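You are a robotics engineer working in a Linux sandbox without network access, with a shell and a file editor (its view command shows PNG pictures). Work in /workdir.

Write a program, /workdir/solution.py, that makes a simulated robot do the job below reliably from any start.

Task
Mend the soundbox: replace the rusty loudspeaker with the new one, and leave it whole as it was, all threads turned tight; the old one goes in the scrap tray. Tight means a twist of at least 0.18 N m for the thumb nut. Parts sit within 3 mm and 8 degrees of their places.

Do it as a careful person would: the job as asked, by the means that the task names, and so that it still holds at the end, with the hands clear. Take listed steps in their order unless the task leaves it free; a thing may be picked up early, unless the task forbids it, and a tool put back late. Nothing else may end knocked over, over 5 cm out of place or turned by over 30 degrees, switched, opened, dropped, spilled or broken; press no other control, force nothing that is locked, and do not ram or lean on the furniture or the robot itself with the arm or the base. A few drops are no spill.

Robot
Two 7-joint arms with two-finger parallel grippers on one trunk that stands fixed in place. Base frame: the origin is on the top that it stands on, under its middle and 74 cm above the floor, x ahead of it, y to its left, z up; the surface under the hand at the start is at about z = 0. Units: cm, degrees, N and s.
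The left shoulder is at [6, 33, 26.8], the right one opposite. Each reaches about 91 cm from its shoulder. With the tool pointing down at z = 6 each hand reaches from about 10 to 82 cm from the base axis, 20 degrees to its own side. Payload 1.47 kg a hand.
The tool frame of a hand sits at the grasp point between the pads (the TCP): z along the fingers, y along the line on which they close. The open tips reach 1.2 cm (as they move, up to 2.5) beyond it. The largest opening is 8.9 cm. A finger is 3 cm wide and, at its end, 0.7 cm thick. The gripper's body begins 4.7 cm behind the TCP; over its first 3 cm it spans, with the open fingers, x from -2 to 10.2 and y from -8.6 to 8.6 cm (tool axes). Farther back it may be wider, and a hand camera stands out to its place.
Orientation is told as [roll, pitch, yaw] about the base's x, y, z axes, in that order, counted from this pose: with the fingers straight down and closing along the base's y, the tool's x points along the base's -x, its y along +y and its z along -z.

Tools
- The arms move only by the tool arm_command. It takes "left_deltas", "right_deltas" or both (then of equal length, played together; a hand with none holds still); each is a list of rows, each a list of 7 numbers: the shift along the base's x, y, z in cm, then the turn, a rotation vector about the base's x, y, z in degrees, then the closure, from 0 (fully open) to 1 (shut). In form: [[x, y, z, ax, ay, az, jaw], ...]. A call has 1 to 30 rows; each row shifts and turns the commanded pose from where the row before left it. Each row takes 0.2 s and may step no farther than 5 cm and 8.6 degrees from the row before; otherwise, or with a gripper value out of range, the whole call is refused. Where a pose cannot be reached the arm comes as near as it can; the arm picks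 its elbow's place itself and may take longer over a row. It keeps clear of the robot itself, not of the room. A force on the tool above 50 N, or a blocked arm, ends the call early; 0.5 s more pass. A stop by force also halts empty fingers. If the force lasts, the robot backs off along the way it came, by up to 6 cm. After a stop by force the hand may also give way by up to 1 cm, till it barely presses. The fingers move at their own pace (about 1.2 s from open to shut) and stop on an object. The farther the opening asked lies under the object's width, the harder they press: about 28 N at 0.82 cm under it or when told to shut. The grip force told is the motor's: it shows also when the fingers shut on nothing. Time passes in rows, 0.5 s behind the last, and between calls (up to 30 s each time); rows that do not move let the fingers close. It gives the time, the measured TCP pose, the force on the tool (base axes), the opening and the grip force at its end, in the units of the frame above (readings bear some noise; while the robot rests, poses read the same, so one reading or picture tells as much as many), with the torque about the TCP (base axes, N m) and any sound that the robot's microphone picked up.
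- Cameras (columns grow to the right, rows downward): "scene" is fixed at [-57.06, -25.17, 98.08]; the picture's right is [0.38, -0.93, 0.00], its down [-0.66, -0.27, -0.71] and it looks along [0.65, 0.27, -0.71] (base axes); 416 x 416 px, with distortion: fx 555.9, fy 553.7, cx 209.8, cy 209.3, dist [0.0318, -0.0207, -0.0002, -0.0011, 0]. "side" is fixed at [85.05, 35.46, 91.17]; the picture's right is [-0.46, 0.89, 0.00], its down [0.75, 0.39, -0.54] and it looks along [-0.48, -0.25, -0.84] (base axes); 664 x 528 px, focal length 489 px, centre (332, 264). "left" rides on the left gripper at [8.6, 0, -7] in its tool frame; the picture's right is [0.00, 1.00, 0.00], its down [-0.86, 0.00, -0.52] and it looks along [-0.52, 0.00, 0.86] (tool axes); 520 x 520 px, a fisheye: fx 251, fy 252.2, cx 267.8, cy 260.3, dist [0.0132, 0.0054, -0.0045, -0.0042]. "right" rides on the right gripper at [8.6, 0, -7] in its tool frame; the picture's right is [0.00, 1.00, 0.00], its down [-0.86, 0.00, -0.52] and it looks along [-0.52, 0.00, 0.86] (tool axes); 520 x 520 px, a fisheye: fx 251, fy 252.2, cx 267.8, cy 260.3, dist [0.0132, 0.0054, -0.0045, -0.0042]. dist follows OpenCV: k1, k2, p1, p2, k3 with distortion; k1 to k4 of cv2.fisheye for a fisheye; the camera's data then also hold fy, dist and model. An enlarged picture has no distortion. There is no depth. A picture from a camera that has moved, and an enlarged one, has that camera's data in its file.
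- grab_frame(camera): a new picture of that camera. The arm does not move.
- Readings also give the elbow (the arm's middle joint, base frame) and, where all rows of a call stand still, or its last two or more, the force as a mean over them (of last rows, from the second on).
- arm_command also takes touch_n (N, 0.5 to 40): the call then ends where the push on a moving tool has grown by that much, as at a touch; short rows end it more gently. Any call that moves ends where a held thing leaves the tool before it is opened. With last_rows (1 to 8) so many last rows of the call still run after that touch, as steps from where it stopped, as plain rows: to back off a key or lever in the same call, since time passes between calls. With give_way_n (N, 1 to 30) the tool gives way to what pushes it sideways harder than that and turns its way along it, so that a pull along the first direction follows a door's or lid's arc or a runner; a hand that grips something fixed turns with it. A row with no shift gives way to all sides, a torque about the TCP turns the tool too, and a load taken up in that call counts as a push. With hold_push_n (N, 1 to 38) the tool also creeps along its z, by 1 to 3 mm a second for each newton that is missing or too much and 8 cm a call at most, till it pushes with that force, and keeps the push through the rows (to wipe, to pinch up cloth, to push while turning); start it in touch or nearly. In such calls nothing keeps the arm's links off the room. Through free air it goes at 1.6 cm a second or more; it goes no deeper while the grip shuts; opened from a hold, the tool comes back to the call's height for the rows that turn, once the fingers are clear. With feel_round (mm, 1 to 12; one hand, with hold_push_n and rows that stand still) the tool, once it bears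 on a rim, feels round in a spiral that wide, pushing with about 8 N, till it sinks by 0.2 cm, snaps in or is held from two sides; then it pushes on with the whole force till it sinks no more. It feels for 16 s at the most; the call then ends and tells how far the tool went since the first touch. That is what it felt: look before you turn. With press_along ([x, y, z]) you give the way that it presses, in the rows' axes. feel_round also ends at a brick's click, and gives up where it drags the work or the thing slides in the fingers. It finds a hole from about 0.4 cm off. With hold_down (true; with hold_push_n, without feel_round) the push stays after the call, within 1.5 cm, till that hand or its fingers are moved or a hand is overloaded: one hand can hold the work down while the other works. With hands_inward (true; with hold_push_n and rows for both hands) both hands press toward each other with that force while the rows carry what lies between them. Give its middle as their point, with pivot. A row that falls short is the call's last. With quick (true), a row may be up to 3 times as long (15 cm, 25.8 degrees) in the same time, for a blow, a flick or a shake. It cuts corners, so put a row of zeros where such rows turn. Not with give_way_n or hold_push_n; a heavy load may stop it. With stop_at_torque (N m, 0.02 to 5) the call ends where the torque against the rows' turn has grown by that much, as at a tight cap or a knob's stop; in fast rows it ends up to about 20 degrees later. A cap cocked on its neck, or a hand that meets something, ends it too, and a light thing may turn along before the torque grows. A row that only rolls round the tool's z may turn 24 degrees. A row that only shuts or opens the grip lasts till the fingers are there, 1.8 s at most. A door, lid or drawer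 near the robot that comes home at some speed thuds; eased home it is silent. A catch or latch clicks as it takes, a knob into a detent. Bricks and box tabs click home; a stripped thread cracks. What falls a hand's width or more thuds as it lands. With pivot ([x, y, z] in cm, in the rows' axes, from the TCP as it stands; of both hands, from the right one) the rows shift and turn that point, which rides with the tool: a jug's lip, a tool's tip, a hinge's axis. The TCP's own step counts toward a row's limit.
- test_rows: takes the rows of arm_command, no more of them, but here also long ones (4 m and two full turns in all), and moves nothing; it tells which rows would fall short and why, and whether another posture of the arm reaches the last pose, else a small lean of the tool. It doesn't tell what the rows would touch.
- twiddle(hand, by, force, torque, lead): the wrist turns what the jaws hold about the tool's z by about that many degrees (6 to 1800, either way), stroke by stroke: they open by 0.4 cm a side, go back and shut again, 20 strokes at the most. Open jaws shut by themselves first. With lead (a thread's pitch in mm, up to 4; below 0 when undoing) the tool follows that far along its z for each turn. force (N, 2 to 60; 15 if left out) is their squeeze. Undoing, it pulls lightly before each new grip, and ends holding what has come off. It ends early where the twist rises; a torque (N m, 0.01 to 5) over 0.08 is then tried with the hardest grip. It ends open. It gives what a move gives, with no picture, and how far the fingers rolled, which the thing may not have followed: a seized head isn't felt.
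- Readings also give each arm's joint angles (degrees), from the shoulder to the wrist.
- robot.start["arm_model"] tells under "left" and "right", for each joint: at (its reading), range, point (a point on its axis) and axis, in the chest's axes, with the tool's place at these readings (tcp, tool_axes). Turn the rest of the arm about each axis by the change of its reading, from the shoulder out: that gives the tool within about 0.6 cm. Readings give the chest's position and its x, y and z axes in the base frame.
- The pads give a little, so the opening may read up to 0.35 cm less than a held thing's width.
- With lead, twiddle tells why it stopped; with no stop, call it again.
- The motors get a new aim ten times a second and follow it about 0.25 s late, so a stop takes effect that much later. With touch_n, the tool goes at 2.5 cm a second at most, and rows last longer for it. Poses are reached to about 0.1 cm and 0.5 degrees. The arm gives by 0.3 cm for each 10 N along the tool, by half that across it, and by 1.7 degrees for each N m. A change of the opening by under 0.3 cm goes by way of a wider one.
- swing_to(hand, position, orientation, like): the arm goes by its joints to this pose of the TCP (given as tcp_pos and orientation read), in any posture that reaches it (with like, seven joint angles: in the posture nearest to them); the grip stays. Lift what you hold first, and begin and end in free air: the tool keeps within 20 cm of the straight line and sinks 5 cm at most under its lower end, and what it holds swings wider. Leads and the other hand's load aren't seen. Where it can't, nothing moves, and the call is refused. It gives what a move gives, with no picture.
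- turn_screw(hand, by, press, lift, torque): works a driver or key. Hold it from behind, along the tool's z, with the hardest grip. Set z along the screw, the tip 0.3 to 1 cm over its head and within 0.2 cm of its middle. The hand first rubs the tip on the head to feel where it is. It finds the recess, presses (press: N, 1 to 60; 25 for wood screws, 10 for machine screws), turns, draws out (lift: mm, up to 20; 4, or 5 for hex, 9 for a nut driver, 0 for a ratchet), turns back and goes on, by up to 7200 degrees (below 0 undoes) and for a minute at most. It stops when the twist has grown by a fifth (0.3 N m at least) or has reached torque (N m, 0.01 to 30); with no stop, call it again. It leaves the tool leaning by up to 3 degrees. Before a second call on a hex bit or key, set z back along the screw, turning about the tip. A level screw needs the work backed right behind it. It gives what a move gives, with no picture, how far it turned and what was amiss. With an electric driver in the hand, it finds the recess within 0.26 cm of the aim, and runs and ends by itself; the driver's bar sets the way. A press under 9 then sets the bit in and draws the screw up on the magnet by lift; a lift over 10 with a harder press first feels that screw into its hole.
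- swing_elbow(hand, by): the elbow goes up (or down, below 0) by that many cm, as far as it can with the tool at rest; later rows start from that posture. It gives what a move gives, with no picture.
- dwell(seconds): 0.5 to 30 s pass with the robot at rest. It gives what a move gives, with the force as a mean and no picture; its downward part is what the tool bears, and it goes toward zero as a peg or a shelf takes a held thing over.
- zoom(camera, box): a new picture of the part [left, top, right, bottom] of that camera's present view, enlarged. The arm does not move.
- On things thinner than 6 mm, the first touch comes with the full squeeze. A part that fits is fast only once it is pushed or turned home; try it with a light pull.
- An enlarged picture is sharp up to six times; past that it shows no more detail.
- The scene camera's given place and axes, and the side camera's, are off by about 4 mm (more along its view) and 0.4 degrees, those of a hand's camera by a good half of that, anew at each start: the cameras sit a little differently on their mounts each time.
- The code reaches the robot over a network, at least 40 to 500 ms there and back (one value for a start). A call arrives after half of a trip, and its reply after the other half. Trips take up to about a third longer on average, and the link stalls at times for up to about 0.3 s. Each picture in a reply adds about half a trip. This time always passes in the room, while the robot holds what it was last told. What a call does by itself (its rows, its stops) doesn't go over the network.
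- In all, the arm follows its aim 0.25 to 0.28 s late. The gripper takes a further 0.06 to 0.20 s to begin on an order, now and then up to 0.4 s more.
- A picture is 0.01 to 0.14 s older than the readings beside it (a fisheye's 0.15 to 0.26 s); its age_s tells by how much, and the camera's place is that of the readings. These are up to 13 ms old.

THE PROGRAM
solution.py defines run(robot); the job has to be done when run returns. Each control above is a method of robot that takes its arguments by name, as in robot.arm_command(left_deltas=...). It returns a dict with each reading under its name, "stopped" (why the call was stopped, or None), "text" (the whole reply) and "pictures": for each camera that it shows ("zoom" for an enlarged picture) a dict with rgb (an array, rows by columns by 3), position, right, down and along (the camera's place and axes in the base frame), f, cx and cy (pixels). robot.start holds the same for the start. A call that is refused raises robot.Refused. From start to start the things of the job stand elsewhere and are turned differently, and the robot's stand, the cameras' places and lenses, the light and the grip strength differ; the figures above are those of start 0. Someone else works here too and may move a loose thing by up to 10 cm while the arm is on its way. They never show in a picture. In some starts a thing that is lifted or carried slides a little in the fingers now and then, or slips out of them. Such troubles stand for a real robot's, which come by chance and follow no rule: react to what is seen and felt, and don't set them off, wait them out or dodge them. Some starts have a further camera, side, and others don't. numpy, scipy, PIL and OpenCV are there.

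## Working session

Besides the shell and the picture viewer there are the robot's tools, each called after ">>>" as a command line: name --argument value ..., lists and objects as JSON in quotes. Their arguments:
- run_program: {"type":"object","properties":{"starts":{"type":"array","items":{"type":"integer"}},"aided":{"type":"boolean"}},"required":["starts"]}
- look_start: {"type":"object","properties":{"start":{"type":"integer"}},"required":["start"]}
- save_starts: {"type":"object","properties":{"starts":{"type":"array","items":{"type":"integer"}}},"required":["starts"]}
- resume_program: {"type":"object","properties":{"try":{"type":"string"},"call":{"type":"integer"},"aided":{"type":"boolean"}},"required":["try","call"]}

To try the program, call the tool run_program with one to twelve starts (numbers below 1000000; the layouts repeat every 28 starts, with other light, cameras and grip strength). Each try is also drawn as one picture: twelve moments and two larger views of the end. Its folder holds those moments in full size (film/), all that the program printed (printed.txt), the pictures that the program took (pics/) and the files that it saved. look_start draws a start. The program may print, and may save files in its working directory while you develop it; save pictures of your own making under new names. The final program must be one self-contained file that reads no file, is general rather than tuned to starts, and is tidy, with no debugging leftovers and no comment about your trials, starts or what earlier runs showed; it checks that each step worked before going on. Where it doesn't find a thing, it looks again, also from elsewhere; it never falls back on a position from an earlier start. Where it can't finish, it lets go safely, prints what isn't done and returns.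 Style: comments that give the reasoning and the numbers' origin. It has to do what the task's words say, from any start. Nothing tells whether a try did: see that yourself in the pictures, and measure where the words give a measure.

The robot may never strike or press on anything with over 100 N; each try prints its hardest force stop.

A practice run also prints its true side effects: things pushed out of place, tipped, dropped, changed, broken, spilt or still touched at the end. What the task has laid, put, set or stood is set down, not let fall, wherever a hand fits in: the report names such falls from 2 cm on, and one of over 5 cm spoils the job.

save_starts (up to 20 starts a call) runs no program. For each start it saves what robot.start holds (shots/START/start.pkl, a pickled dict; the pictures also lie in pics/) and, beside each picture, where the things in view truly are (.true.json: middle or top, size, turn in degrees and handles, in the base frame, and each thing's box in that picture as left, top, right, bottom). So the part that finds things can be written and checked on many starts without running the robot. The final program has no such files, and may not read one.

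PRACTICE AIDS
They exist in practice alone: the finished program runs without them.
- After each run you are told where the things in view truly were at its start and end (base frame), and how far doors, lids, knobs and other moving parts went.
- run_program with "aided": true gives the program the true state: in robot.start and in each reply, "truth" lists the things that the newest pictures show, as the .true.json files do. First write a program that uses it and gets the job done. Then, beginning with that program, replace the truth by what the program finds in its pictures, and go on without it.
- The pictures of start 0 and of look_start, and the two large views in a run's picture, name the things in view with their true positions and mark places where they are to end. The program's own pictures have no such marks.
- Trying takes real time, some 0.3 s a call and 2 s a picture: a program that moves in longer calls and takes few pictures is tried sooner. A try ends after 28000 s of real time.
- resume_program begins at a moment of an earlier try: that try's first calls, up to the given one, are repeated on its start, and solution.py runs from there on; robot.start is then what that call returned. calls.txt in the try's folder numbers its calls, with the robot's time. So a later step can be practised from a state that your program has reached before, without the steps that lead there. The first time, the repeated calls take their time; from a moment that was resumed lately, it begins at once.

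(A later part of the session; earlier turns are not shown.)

```bash
cd /workdir && cat src/e_job.py
```

```text
# ---------------------------------------------------------------------------------------------------------------------
# Seeing
# ---------------------------------------------------------------------------------------------------------------------

CLEAR = STUD_TOP + 2.5  # the height at which fingertips and carried parts pass over the work
GOOD_EDGES = 0.62  # a thing in plain view shows over 0.7 of its edges, a wrong guess seldom over 0.5


class Bench:
    """The robot at its table: what is where, and how to look at it and get to it."""

    def __init__(self, robot):
        self.robot, self.readings = robot, dict(robot.start)
        self.arms = {name: Arm(robot, self.readings, name) for name in ("left", "right")}
        self.arm = self.arms["left"]
        self.arm.other, self.arms["right"].other = self.arms["right"], self.arm
        self.panel, self.tray, self.cover, self.strap = make_panel(), make_tray(), make_cover(), make_strap()
        self.old, self.new = make_speaker("rusty loudspeaker", "rust"), make_speaker("new loudspeaker", "brass")
        self.nuts = [make_nut(), make_nut()]
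        self.things = [self.panel, self.tray, self.cover, self.strap, self.old, self.new, *self.nuts]
        # The parts on the panel, each with its place in the panel's axes.
        self.built = {part: pose((0, 0, part.seat)) for part in (self.old, self.strap, self.cover)}
        self.built.update({nut: pose((x, 0, nut.seat)) for nut, x in zip(self.nuts, (STUD_X, -STUD_X))})
        self.carried, self.held = None, None  # the part in the hand, and its pose in the hand's axes
        self.calibrated = False

        views = {name: View(picture) for name, picture in robot.start["pictures"].items()}
        self.table_colours = {name: view.table_colour for name, view in views.items()}
        # The room is open right behind the robot, where the cameras are, and where the hands start.
        free = [(-25, 45), (-25, -45), *(view.eye[:2] for view in views.values())]
        free += [arm.pose[:2, 3] + 7 * heading(angle) for arm in self.arms.values() for angle in range(0, 360, 45)]
        self.table = Table(free)
        for name, view in views.items():
            self.table.add(self.mounted(view, name))

    def mounted(self, view, camera):
        """Gives a hand camera's view its calibration and its fingers. The TCP's reading is truer than its told place."""
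        if camera in self.arms:
            arm = self.arms[camera]
            view.hand = view.camera @ inv(CAMERA_MOUNT)
            view.hand[:3, 3] = arm.pose[:3, 3]
            view.camera, view.focal = view.hand @ arm.mount, view.focal * arm.focal_share
            view.screens = [(hand_shape(arm.gap), view.hand)]
        return view

    def wide(self, camera):
        picture = self.robot.grab_frame(camera=camera)["pictures"][camera]
        view = self.mounted(View(picture, self.table_colours[camera]), camera)
        self.table.add(view)
        return view

    def enlarged(self, points, camera=None):
        """An enlarged picture that takes in the points, or None where most of them are out of that camera's field."""
        camera = camera or self.arm.name
        lens = View(self.robot.start["pictures"][camera], self.table_colours[camera])
        if camera in self.arms:
            lens.camera = self.arms[camera].pose @ self.arms[camera].mount
        if not lens.inside(lens.project(points.mean(0)), 25) or lens.inside(lens.project(points)).mean() < 0.5:
            return None
        # The enlargement is a flat picture that spans the box's corners; 45 degrees off the axis it grows too coarse.
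        local = apply(inv(lens.camera), points)
        flat = local[:, :2] / np.maximum(local[:, 2:], 1)
        limit = max(1.0, abs(flat.mean(0)).max() + 0.4)
        flat = np.clip(flat, -limit, limit)
        middle, half = (flat.min(0) + flat.max(0)) / 2, max(np.ptp(flat, axis=0).max() / 2, 0.09)
        corners = lens.project(apply(lens.camera, np.c_[rectangle(2 * half, 2 * half, *middle), np.ones(4)]), limit=1.4)
        size = lens.rgb.shape[1::-1]
        box = np.r_[np.clip(np.sort(corners, axis=0)[1], 0, size), np.clip(np.sort(corners, axis=0)[2], 0, size)]
        picture = self.robot.zoom(camera=camera, box=box.tolist())
        return self.mounted(View(picture["pictures"]["zoom"], self.table_colours[camera]), camera)

    def screens(self, thing, T):
        """What may hide a thing at the pose T: the part in the hand, and what is built on the panel."""
        screens = [(self.carried, self.arm.pose @ self.held)] if self.carried not in (None, thing) else []
        panel = T if thing is self.panel else self.panel.pose
        if panel is not None:
            screens += [(part, panel @ place) for part, place in self.built.items() if part is not thing]
            screens += [(self.panel, panel)] * (thing is not self.panel)
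        return screens

    def note(self, thing, T):
        """Keeps a thing's new pose, with the same end first as before."""
        if thing.pose is not None:
            T = T @ pose(yaw=round((yaw_of(thing.pose) - yaw_of(T)) / thing.symmetry) * thing.symmetry)
        thing.pose = T
        if thing is self.panel:
            for part, place in self.built.items():
                part.pose = T @ place

    def recognise(self, thing, view, guesses, freedom):
        """Fits a thing in a picture, and keeps its pose if edges and colours both bear it out."""
        screens = self.screens(thing, guesses[0])
        T, edges = best_fit(view, thing, guesses, freedom, screens)
        colours = colour_score(view, thing, T, self.screens(thing, T))
        log_fit(self, view, thing, T, edges, colours)  #DBG
        if edges < GOOD_EDGES or edges + colours < 1.3:
            return False
        rest = thing.seat if thing in self.built else 0
        resting = not thing.width or abs(T[2, 3] - rest) < 0.2 and tilt_of(T) < 3
        # During the calibration the camera's error in distance is left in the pose: the next picture will show it too.
        if resting and (self.calibrated or thing is not self.panel):
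            T = at_known_height(view, thing, T, rest, screens)
        self.note(thing, T)
        return True

    def check(self, thing, view=None):
        """Looks whether a thing is about where it should be, and measures it there."""
        view = view or self.enlarged(thing.corners(thing.pose, 1.2))
        freedom = LOOSE if thing.width else FLAT
        if thing in self.nuts and tilt_of(thing.pose) < 5:
            freedom = (0.6, 0.6, 0.2, 2, 2, 8)
        shifts = [(0, 0, 0), (0.6, 0, 0), (-0.6, 0, 0), (0, 0.6, 0), (0, -0.6, 0)]
        if not thing.width:
            # Seen from afar, the panel and the tray are told worst along their length and in height.
            shifts += [(1.8, 0, 0), (-1.8, 0, 0), (0, 0, 0.4), (0, 0, -0.4)]
        guesses = [thing.pose @ pose(shift, yaw) for shift in shifts for yaw in (0, 15)[:1 + (thing in self.nuts)]]
        return view is not None and self.recognise(thing, view, guesses, freedom)

    def is_mistaken(self, thing, T, view):
        """Whether a nut at the pose T would be in line with the other nut, or with the brass of the new speaker."""
        if thing not in self.nuts:
            return False
        others = [apply(nut.pose, NUT_MIDDLE) for nut in self.nuts if nut is not thing]
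        others += [apply(self.new.pose, (x, 0, 1)) for x in (-5, 0, 5)] * (self.new not in self.built)
        ray = apply(T, NUT_MIDDLE) - view.eye
        return norm(np.cross(others - view.eye, ray), axis=1).min() < 2 * norm(ray)

    def spot(self, thing, view, camera):
        """Seeks a thing in a wide picture, and enlarges the likeliest places to make sure."""
        near, radius = ((35, 0), 62) if thing.pose is None else (thing.pose[:3, 3], 40)
        found = search(view, thing, near, radius)
        if self.panel.pose is not None and thing.width:
            # A part that has slipped may have come to lie on the work.
            top = max([self.panel.size[2]] + [part.seat + min(part.size[2], 4.5) for part in self.built if part.seat < thing.seat])
            found += search(view, thing, self.panel.pose[:3, 3], 10, top, 2)
        ranked = []
        for score, T in found:
            if not self.is_mistaken(thing, T, view):
                guesses = leanings(view, thing, T)[::3] if thing.width else [T]
                ranked.append((score + best_fit(view, thing, guesses, LOOSE if thing.width else FLAT, self.screens(thing, T))[1] / 2, T))
        for _, T in sorted(ranked, key=lambda entry: -entry[0])[:2]:
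            close = self.enlarged(thing.corners(T, 3), camera)
            if close is None:
                continue
            for _, T in search(close, thing, T[:3, 3], 3, T[2, 3], 1):
                if self.is_mistaken(thing, T, close):
                    continue
                turned = [T @ pose((x, 0, 0), yaw) for x in (0, 0.5, -0.5) for yaw in (0, 7, -7)]
                if thing.width and self.recognise(thing, close, leanings(close, thing, T) + turned, LOOSE):
                    return True
                if not thing.width and self.recognise(thing, close, turned, FLAT):
                    return True
        return False

    def find(self, things, arms):
        """Looks for things through every camera, and then from new viewpoints with the given arms."""
        missing, unseen = list(things), norm(self.table.points[..., :2] - (25, 0), axis=2) < 60
        cameras = sorted(self.table_colours, key=lambda name: (name != self.arm.name, name not in self.arms))
        for _ in range(7):
            for camera in cameras:
                view = self.wide(camera)
                missing = [thing for thing in missing if not self.spot(thing, view, camera)]
                if not missing:
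                    return
                if camera in self.arms:
                    unseen &= ~self.table.in_sight(view, 40)
            cameras = [self.change_viewpoint(arms, unseen).name]
        raise Setback(f"the {missing[0].name} is nowhere to be seen")

    def change_viewpoint(self, arms, unseen):
        """Takes one of the hands to the safe pose that shows most of what is unseen; returns its arm."""
        lens, options = View(self.robot.start["pictures"]["left"], np.zeros(3)), []
        cells = self.table.points[unseen & ndimage.binary_fill_holes(ndimage.binary_dilation(self.table.bare, iterations=8))][::7]
        for arm, bearing, distance, roll in product(arms, range(-90, 91, 18), (26, 36, 48), (-110, -55, 0, 55, 110)):
            goal = arm.from_polar(bearing, distance, HIGH, roll)
            if arm.clearance(goal, self.table) > 1:
                lens.camera = goal @ CAMERA_MOUNT
                steep = norm(cells[:, :2] - lens.eye[:2], axis=1) < 0.8 * lens.eye[2]
                options.append(((steep & (lens.project(cells)[:, 1] < 340) & lens.sees(cells)).sum(), arm, goal))
        for arm in arms:
            arm.rise(HIGH)
        for _, arm, goal in sorted(options, key=lambda option: -option[0])[:25]:
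            if arm.can([goal]):
                arm.move(goal)
                return arm
        raise Setback("there is no safe place to look from")

    # -----------------------------------------------------------------------------------------------------------------
    # Getting about
    # -----------------------------------------------------------------------------------------------------------------

    def awkwardness(self, T):
        """0 for an easy hand pose; it grows with the roll, near the ends of the reach and near walls."""
        arm = self.arm
        _, distance, roll = arm.polar(T @ WRIST)
        cost = (roll / 130) ** 4 + max(0, 24 - distance) / 4 + max(0, distance - 62) / 6
        return cost + max(0, -arm.clearance(raised(T, 8), self.table))

    def obstruction(self, hand, gap, part):
        """How deep the hand, at a pose and an opening, would be in the table or in things other than a part."""
        points = apply(hand, hand_underside(gap))
        others = [thing for thing in self.things if thing is not part and norm(thing.pose[:2, 3] - hand[:2, 3]) < 25]
        return max([0.1 - points[:, 2].min(), 0] + [thing.depth(apply(inv(thing.pose), points)) for thing in others])

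    def make_way(self, sites):
        """Parks the idle arm high, clear of the walls, and far from the lines along which the other one reaches."""
        idle, options = self.arm.other, []
        reach = np.concatenate([np.linspace(self.arm.shoulder, site[:2], 12) for site in sites])
        for bearing, distance, roll in product(range(-90, 91, 10), (23, 28, 34, 42), (-100, -50, 0, 50, 100)):
            goal = idle.from_polar(bearing, distance, HIGH + 9, roll)
            if idle.clearance(goal, self.table) > 1:
                room = min(norm(reach - point[:2], axis=1).min() for point in (goal[:, 3], (goal @ CAMERA_MOUNT)[:, 3]))
                options.append((min(room, 34) - 0.05 * norm(goal[:2, 3] - idle.pose[:2, 3]) - 0.005 * abs(roll - idle.roll), goal))
        for _, goal in sorted(options, key=lambda option: -option[0])[:20]:
            if idle.can([goal]):
                idle.move(goal)
                return

    def travel_height(self):
        lowest = self.carried.corners(self.held)[:, 2].min() if self.carried else 0
        return CLEAR + max(2.5, -lowest)

    def go(self, options):
        """Of some options, each a pose to go to and those to follow, goes to the first within reach, and returns it."""
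        arm = self.arm
        sites = [arm.pose[:, 3], self.panel.pose[:, 3], options[0][0][:, 3]]
        for remedy, bulges in ((None, [STRAIGHT, (7, 0, 0)]), (lambda: self.make_way(sites), DETOURS), (arm.unwind, DETOURS)):
            if remedy:
                remedy()
            for (hover, *goals), bulge in product(options, bulges):
                near = norm(hover[:2, 3] - arm.pose[:2, 3]) < 1.5
                z = max(hover[2, 3], arm.pose[2, 3] if near or arm.pose[2, 3] > 26 else self.travel_height())
                arm.rise(z)
                start, way = arm.pose, [at_height(hover, z), hover]
                if arm.can(way + goals, bulge):
                    # Where a wall could be, the hand goes slowly and stops at a touch.
                    gently = {"touch_n": 10} if arm.clearance(hover, self.table) < 0 else {}
                    log("   WALL", round(arm.clearance(hover, self.table), 1)) if gently else 0  #DBG
                    if arm.move(*way, bulge=bulge, **gently):
                        arm.move(start)
                        raise Setback("the hand has touched something on its way")
                    return (hover, *goals)
        raise Setback("the place is out of reach")

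    def begin(self):
        """Finds the work, chooses the arm for it, and calibrates that arm's camera."""
        for arm in self.arms.values():
            # The wrists start near the end of their roll, where the elbow would swing out to make up for it.
            arm.unwind()
        self.find([self.panel, self.new, self.tray], list(self.arms.values()))
        sites = [thing.pose[:, 3] for thing in (*self.nuts, self.new, self.tray)]

        def unfitness(arm):
            distances = np.array([norm(site[:2] - arm.shoulder) for site in sites])
            return (np.maximum(20 - distances, 0) * 4 + np.maximum(distances - 55, 0)).sum() + distances.mean() / 10

        self.arm = min(self.arms.values(), key=unfitness)
        self.make_way(sites)
        self.calibrate()

    def view_panel(self, roll=None, shift=0.0, z=19.0):
        """Brings the camera over the panel, from where all its outline shows, and measures it; returns the picture."""
        for _ in range(3):
            middle = pose([*self.panel.pose[:2, 3], z], yaw_of(self.panel.pose))
            if roll is None:
                poses = sorted((middle, middle @ pose(yaw=180)), key=self.awkwardness)
            else:
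                poses = [self.arm.from_polar(*self.arm.polar(middle)[:2], z, share * roll) for share in (1, 0.5, 0)]
            self.go([[T @ pose((x, y, 0))] for T in poses for x, y in ((4, shift), (0, 0))])
            view = self.enlarged(self.panel.corners(self.panel.pose, 0.5))
            if self.check(self.panel, view):
                return view
            self.find([self.panel], [self.arm])
        raise Setback("the panel could not be measured")

    def calibrate(self):
        """The camera sits some mm off its told place. Its true mount is the one with which all views of the box agree."""
        arm, seen = self.arm, []
        sense = 1 if arm.roll > 0 else -1
        for roll, shift, z in ((85, 0, 29), (85, 0, 16), (30, 4, 16), (-30, -4, 16), (-85, 0, 19)):
            view = self.view_panel(sense * roll, shift, z)
            # Each view is first fitted freely on its own, to find out which edge is which.
            for thing in (self.panel, self.cover):
                screens = self.screens(thing, thing.pose)
                T, _ = fit([view], thing, thing.pose, (0.5, 0.5, 0.5, 0.5, 0.5, 2), screens, (10, 6, 4, 3, 2))
                seen.append((thing, Edges(view, thing, T, screens, 8).match(2), view.focal))

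        level = pose([*self.panel.pose[:2, 3], 0], yaw_of(self.panel.pose))

        def misfit(x):
            panel = level @ pose((x[7], x[8], 0), x[9])
            poses = {self.panel: panel, self.cover: panel @ pose((x[10], x[11], self.cover.seat), x[12])}
            errors = [x[:7] / [0.3, 0.3, 0.5, 0.3, 0.3, 0.3, 0.005]]
            for thing, edges, focal in seen:
                edges.view.focal = focal * (1 + x[6])
                errors.append(edges.misfit(poses[thing], edges.view.hand @ CAMERA_MOUNT @ nudge(x[:6])) * edges.trust ** 0.5)
            return np.concatenate(errors)

        result = least_squares(misfit, np.zeros(13), loss="soft_l1", x_scale=[1] * 6 + [0.01] + [1] * 6, max_nfev=30)
        log("calibration", r2(result.x[:6]), round(result.x[6], 4), r2(result.x[7:]), np.percentile(abs(result.fun), 85).round(2))  #DBG
        if np.percentile(abs(result.fun), 85) > 1.5:
            raise Setback("the views of the box disagree, as if it had been moved in between")
        arm.mount, arm.focal_share, self.calibrated = CAMERA_MOUNT @ nudge(result.x[:6]), 1 + result.x[6], True
        self.note(self.panel, level @ pose((*result.x[7:9], 0), result.x[9]))
```

```bash
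cd /workdir && cat src/d_arm.py src/z_dbg.py
```

```text
# ---------------------------------------------------------------------------------------------------------------------
# The table and the arms
# ---------------------------------------------------------------------------------------------------------------------


HIGH = 39.0  # a TCP height that clears the leaflet (26.5) with a part in the hand

# Bulges of a way (outward from the shoulder, upward, in roll) that take the hand round its arm's base or the mast.
STRAIGHT = (0, 0, 0)
DETOURS = list(product((0, 7, -5), (0, 8), (0, 80, -80)))


class Setback(Exception):
    """A step did not work out; it may be tried again after a new look."""


class Table:
    """A map, in cells of 1 cm, of where bare table was seen. The room is tight, so it also stands in for the walls."""

    def __init__(self, free_points):
        x, y = np.meshgrid(np.arange(-30.0, 100), np.arange(-90.0, 90), indexing="ij")
        self.points = np.dstack([x, y, 0 * x])
        self.bare = np.zeros(x.shape, bool)
        self.free_points = np.array(free_points)
        self.bounds = ConvexHull(self.free_points).equations

    def in_sight(self, view, slant):
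        steep = norm(self.points[..., :2] - view.eye[:2], axis=2) < view.eye[2] * math.tan(math.radians(slant))
        return steep & view.sees(self.points.reshape(-1, 3)).reshape(steep.shape)

    def add(self, view):
        bare = self.in_sight(view, 65) & view.shows("table", self.points)
        self.bare |= ndimage.binary_opening(ndimage.binary_closing(bare), np.ones((5, 5)))
        # Walls are flat, so none stands between two places that are free.
        self.bounds = ConvexHull(np.r_[self.points[self.bare][:, :2], self.free_points]).equations

    def room(self, xy):
        """How far a point is from the nearest place where a wall could be."""
        return -(self.bounds[:, :2] @ xy[:2] + self.bounds[:, 2]).max()

    def under(self, things, margin):
        return np.any([(abs(apply(inv(thing.pose), self.points)[..., :2]) < thing.size[:2] / 2 + margin).all(2) for thing in things], 0)

    def hidden(self, things):
        """The large patches of the table ahead of the robot that none of the things accounts for, as the leaflet's."""
        sides = ConvexHull(self.points[self.bare][:, :2]).equations
        hidden = (self.points[..., :2] @ sides[:, :2].T + sides[:, 2] < 0).all(2) & (self.points[..., 0] > 16)
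        hidden &= ~self.bare & ~self.under(things, 2)
        return hidden & ndimage.binary_dilation(ndimage.binary_opening(hidden, np.ones((11, 11))), iterations=6)

    def distance(self, cells):
        """A function that tells how far points in plan are from the nearest of the cells."""
        field = ndimage.distance_transform_edt(~cells)
        return lambda xy: ndimage.map_coordinates(field, np.moveaxis(xy[..., :2] - self.points[0, 0, :2], -1, 0), order=1)


class Arm:
    """One arm. Its hand's turn about the vertical is planned as a roll: 0 with the camera away from the shoulder."""

    def __init__(self, robot, readings, name):
        self.robot, self.readings, self.name = robot, readings, name
        self.side = 1 if name == "left" else -1
        self.shoulder = np.array(robot.start["arm_model"][name]["point"][0][:2])
        self.closure, self.other = 0.0, None
        self.mount, self.focal_share = CAMERA_MOUNT, 1.0

    def call(self, control, **arguments):
        """Calls a control that moves this arm; returns why it stopped, or an empty text."""
        reply = getattr(self.robot, control)(**arguments)
        self.readings.update(reply)
        log_call(self, control, arguments, reply)  #DBG
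        return reply["stopped"] or ""

    @property
    def gap(self):
        return self.readings[self.name + "_finger_gap"]

    @property
    def pose(self):
        T = pose(self.readings[self.name + "_tcp_pos"])
        T[:3, :3] = Rotation.from_euler("xyz", self.readings[self.name + "_orientation"], degrees=True).as_matrix()
        return T

    def polar(self, T):
        """A hand pose's bearing and distance from the shoulder, and its roll."""
        dx, dy = T[:2, 3] - self.shoulder
        bearing = math.degrees(math.atan2(dy, dx))
        return bearing, math.hypot(dx, dy), wrap(yaw_of(T) - bearing + 180)

    def from_polar(self, bearing, distance, z, roll):
        return pose([*(self.shoulder + distance * heading(bearing)), z], roll + bearing - 180)

    @property
    def roll(self):
        """The present roll; the last joint tells which way round it is counted."""
        joint = self.side * self.readings[self.name + "_joint angles"][6]
        return joint + wrap(self.polar(self.pose)[2] - joint)

    def elbow(self, T):
        """Where the raised elbow is, from the arm model's links (29.8 and 35.1, and 7.6 across the wrist)."""
        bearing, distance, _ = self.polar(T @ WRIST)
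        out, up = distance - 7.6, (T @ WRIST)[2, 3] - 26.8
        span = math.hypot(out, up)
        opening = math.acos(np.clip((29.8 ** 2 + span ** 2 - 35.1 ** 2) / (2 * 29.8 * span), -1, 1))
        forward, rise = 29.8 * heading(math.degrees(math.atan2(up, out) + opening))
        return np.r_[self.shoulder + forward * heading(bearing), 26.8 + rise]

    def skeleton(self, T):
        """The camera's place, and then points along the hand and the forearm."""
        wrist = (T @ WRIST)[:3, 3]
        return np.r_[[(T @ CAMERA_MOUNT)[:3, 3]], np.linspace(T[:3, 3], wrist, 4), np.linspace(wrist, self.elbow(T), 5)]

    def clearance(self, T, table):
        """The room left to the walls, with the gripper's two sides, the camera, the wrist and the elbow taken as balls."""
        centres = [*apply(T, [(0, 5.5, 7), (0, -5.5, 7), CAMERA_MOUNT[:3, 3], WRIST[:3, 3]]), self.elbow(T)]
        return min(table.room(centre) - radius for centre, radius in zip(centres, (4, 4, 4, 9.5, 12)))

    def way(self, goals, step, bulge):
        """Poses through the goals along straight lines, never past the roll's end. The first is bowed by bulge."""
        start, roll, poses = self.pose, self.roll, [self.pose]
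        for goal in goals:
            goal_roll = self.polar(goal)[2]
            leans = [six_of(T @ pose(yaw=-yaw_of(T)))[3:] for T in (start, goal)]

            def between(share):
                out, up, extra_roll = np.multiply(bulge, math.sin(math.pi * share))
                T = pose(start[:3, 3] + share * (goal[:3, 3] - start[:3, 3]))
                T[:3, 3] += [*(out * heading(self.polar(T)[0])), up]
                rolled = np.clip(roll + share * (goal_roll - roll) + extra_roll, min(-120, roll, goal_roll), max(120, roll, goal_roll))
                turned = pose(yaw=rolled + self.polar(T)[0] - 180)
                return nudge([*T[:3, 3], *(leans[0] + share * (leans[1] - leans[0]))]) @ turned

            shares = np.linspace(0, 1, 25)
            steps = differences([between(share) for share in shares])
            effort = np.maximum(norm(steps[:, :3], axis=1) / step, norm(steps[:, 3:], axis=1) / 7.5) + 1e-6
            effort = np.r_[0, np.cumsum(effort)]
            marks = np.linspace(0, effort[-1], math.ceil(effort[-1]) + 1)[1:]
            poses += [between(share) for share in np.interp(marks, effort, shares)]
            start, roll, bulge = goal, goal_roll, STRAIGHT
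        return poses

    def can(self, goals, bulge=STRAIGHT):
        """Whether a way is open. The robot's own test leaves out the cameras, so these are kept 12 from the other arm."""
        way, theirs = self.way(goals, 4, bulge), self.other.skeleton(self.other.pose)
        gaps = [norm(np.r_[mine - theirs[0], theirs - mine[0]], axis=1).min() for mine in map(self.skeleton, way)]
        if min(gaps) < min(12, gaps[0] - 0.5):
            log("   cannot", self.name, "cameras", r2([gaps[0], min(gaps)]))  #DBG
            return False
        rows = differences(way)
        batch = math.ceil(len(rows) / 30)
        merged = [[*part[:, :3].sum(0), *total_turn(part[:, 3:]), self.closure]
                  for part in np.split(rows, range(batch, len(rows), batch))]
        reply = self.robot.test_rows(**{self.name + "_deltas": np.array(merged).tolist()})
        log_test(self, goals, reply)  #DBG
        return "every row is in reach" in reply["text"]

    def play(self, rows, **options):
        """Runs rows. Returns whether the touch asked for ended them; any other stop is a setback."""
        rows = np.c_[rows, np.full(len(rows), self.closure)]
        for first in range(0, len(rows), 30):
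            stopped = self.call("arm_command", **{self.name + "_deltas": rows[first:first + 30].tolist()}, **options)
            if "as much as was asked" in stopped:
                return True
            if stopped:
                raise Setback(f"the {self.name} arm was stopped: {stopped}")
        return False

    def move(self, *goals, step=3.0, bulge=STRAIGHT, **options):
        # A still row at the end lets the arm come to rest before a picture is taken.
        touched = self.play(np.r_[differences(self.way(goals, step, bulge)), np.zeros((1, 6))], **options)
        if not touched and norm(self.pose[:3, 3] - goals[-1][:3, 3]) > 1.0:
            raise Setback(f"the {self.name} arm fell short of its aim")
        return touched

    def rise(self, z, **options):
        """Goes straight up to a height, if it is lower."""
        by = z - self.pose[2, 3]
        count = math.ceil(by / 2.5)
        return by > 0.3 and self.play([[0, 0, by / count, 0, 0, 0]] * count, **options)

    def settle(self, goal, within):
        """The joints move in jumps of up to 1 mm at the hand, so small corrections are repeated till one lands well."""
        self.move(goal, step=0.5)
        for _ in range(8):
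            error = differences([self.pose, goal])[0]
            if norm(error[:2]) + abs(math.radians(error[5])) * STUD_X / 2 < within:
                return
            self.play([error * 0.7])

    def spread(self, gap):
        """Opens the fingers to a gap; 0 grips with the full force."""
        self.closure = closure_for(gap)
        self.play(np.zeros((1, 6)))

    def unwind(self):
        """Goes up high, and swings into the posture with the elbow over the shoulder and the wrist off its roll's end."""
        self.rise(HIGH)
        bearing, distance, _ = self.polar(self.pose)
        roll = np.clip(self.roll, -120, 120)
        goal = self.from_polar(bearing, max(distance - 3, 25), self.pose[2, 3], roll)
        stopped = self.call("swing_to", hand=self.name, position=goal[:3, 3].tolist(),
                            orientation=[0.0, 0.0, wrap(yaw_of(goal))],
                            like=[-self.side * bearing, -35, 0, 130, 0, 85, self.side * roll])
        if stopped:
            raise Setback(f"the {self.name} arm was stopped: {stopped}")


def closure_for(gap):
    return float(np.clip(1 - gap / 8.85, 0, 1))


def differences(poses):
    """The shifts and turns, in the base's axes, from each pose to the next."""
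    poses = np.array(poses)
    turns = Rotation.from_matrix(poses[1:, :3, :3] @ poses[:-1, :3, :3].transpose(0, 2, 1))
    return np.c_[np.diff(poses[:, :3, 3], axis=0), turns.as_rotvec(degrees=True)]


def total_turn(turns):
    total = np.eye(4)
    for turn in turns:
        total = nudge([0, 0, 0, *turn]) @ total
    return six_of(total)[3:]


def raised(T, by):
    return pose((0, 0, by)) @ T


def at_height(T, z):
    return raised(T, z - T[2, 3])

#DBGFILE
import json
LOG = []
def log(*a):
    with open("log.txt", "a") as f:
        f.write(" ".join(map(str, a)) + "\n")
def r2(x): return "[" + " ".join(f"{v:.2f}" for v in x) + "]"
def log_call(arm, control, arguments, reply):
    n = arm.name
    extra = {k: v for k, v in arguments.items() if k in ("touch_n", "by", "torque", "feel_round")}
    known = ("stops so far", "stopped", "time", "left", "right", "chest", "head")
    more = [x[:160] for x in reply["text"].split("\n") if not x.startswith(known)]
    log(f"{reply['time']:.0f}", n[0], control[:3], len(arguments.get(n + "_deltas", [])), extra or "", r2(reply[n + "_tcp_pos"]), reply[n + "_orientation"], "F", reply[n + "_wrist_force"],
        "gap", reply[n + "_finger_gap"], "e", round(float(np.cross(heading(arm.polar(arm.pose @ WRIST)[0]), np.array(reply[n + "_elbow"][:2]) - arm.shoulder))), "j", round(reply[n + "_joint angles"][2]), round(reply[n + "_joint angles"][6]), (reply["stopped"] or "")[:110], more or "")
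def log_test(arm, goals, reply):
    if "every row is in reach" not in reply["text"]:
        log("   cannot", arm.name, r2(goals[-1][:3, 3]), round(arm.polar(goals[-1])[2]), reply["text"][:200].replace("\n", " "))
COUNT = [0]
def log_fit(bench, view, thing, T, edges, colours=0, tag=""):
    COUNT[0] += 1
    log("   fit", COUNT[0], tag, thing.name, r2(T[:3, 3]), f"yaw {yaw_of(T):.1f} tilt {tilt_of(T):.1f} edges {edges:.2f} col {colours:.2f}")
    im = np.ascontiguousarray(view.rgb[:, :, ::-1]).astype("u1")
    e = Edges(view, thing, T, bench.screens(thing, T))
    if len(e.points):
        e.match(2)
        for p, m, o in zip(e.pixels, e.matched, e.offset):
            cv2.circle(im, (int(p[0] * 8), int(p[1] * 8)), 6, (0, 255, 0) if m and abs(o) < 1.2 else (255, 0, 255), -1, cv2.LINE_AA, 3)
    cv2.putText(im, f"{COUNT[0]} {tag} {thing.name} {edges:.2f} {colours:.2f}", (5, 40), 0, .7, (0, 255, 255), 2)
    cv2.imwrite(f"fit{COUNT[0]:03d}.jpg", im)
    import pickle
    keep = {k: v for k, v in view.__dict__.items() if k not in ("rgb", "tints", "screens")}
    pickle.dump((keep, cv2.imencode(".png", view.rgb.astype("u1"))[1], thing.name, T, bench.arm.gap, bench.held, bench.panel.pose, [(p.name, q) for p, q in bench.built.items()], bench.carried and bench.carried.name), open(f"fit{COUNT[0]:03d}.pkl", "wb"))
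```

```bash
cd /workdir && cat runs/040_start132/printed.txt | head -20; grep -n -m40 "" runs/040_start132/calls.txt | cut -c1-220
```

```text
Trying to find the panel: the right arm was stopped: stopped in row 25 (left hand): the force on the tool passed its limit at 71 N (the readings are from after the stop) (hand on the other arm); the commanded pose is now the measured one.
Trying to find the panel: it found no way there; nothing moved.
Trying to find the panel: it found no way there; nothing moved.
Trying to find the panel: it found no way there; nothing moved.
Trying to find the panel: it found no way there; nothing moved.
The soundbox is mended.
1:1 1.6 s arm_command
2:2 2.8 s swing_to
3:3 3.9 s arm_command
4:4 5.5 s swing_to
5:5 5.5 s grab_frame
6:6 5.9 s zoom
7:7 6.2 s zoom
8:8 7.2 s zoom
9:9 7.7 s zoom
10:10 8.3 s zoom
11:11 8.6 s grab_frame
12:12 8.9 s zoom
13:13 10.2 s zoom
14:14 10.9 s zoom
15:15 11.4 s grab_frame
16:16 11.9 s zoom
17:17 12.6 s zoom
18:18 13.3 s grab_frame
19:19 13.9 s zoom
20:20 14.5 s zoom
21:21 15.1 s test_rows
22:22 20.6 s arm_command
23:23 21.8 s swing_to
24:24 22.8 s swing_to
25:25 22.9 s grab_frame
26:26 23.2 s zoom
27:27 24.5 s zoom
28:28 25.1 s zoom
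29:29 25.8 s zoom
30:30 26.0 s grab_frame
31:31 27.1 s zoom
32:32 27.8 s zoom
33:33 28.2 s test_rows
34:34 31.4 s arm_command
35:35 31.4 s test_rows
36:36 34.6 s arm_command
37:37 34.7 s zoom
38:38 35.3 s test_rows
39:39 37.3 s arm_command
40:40 37.4 s zoom
```

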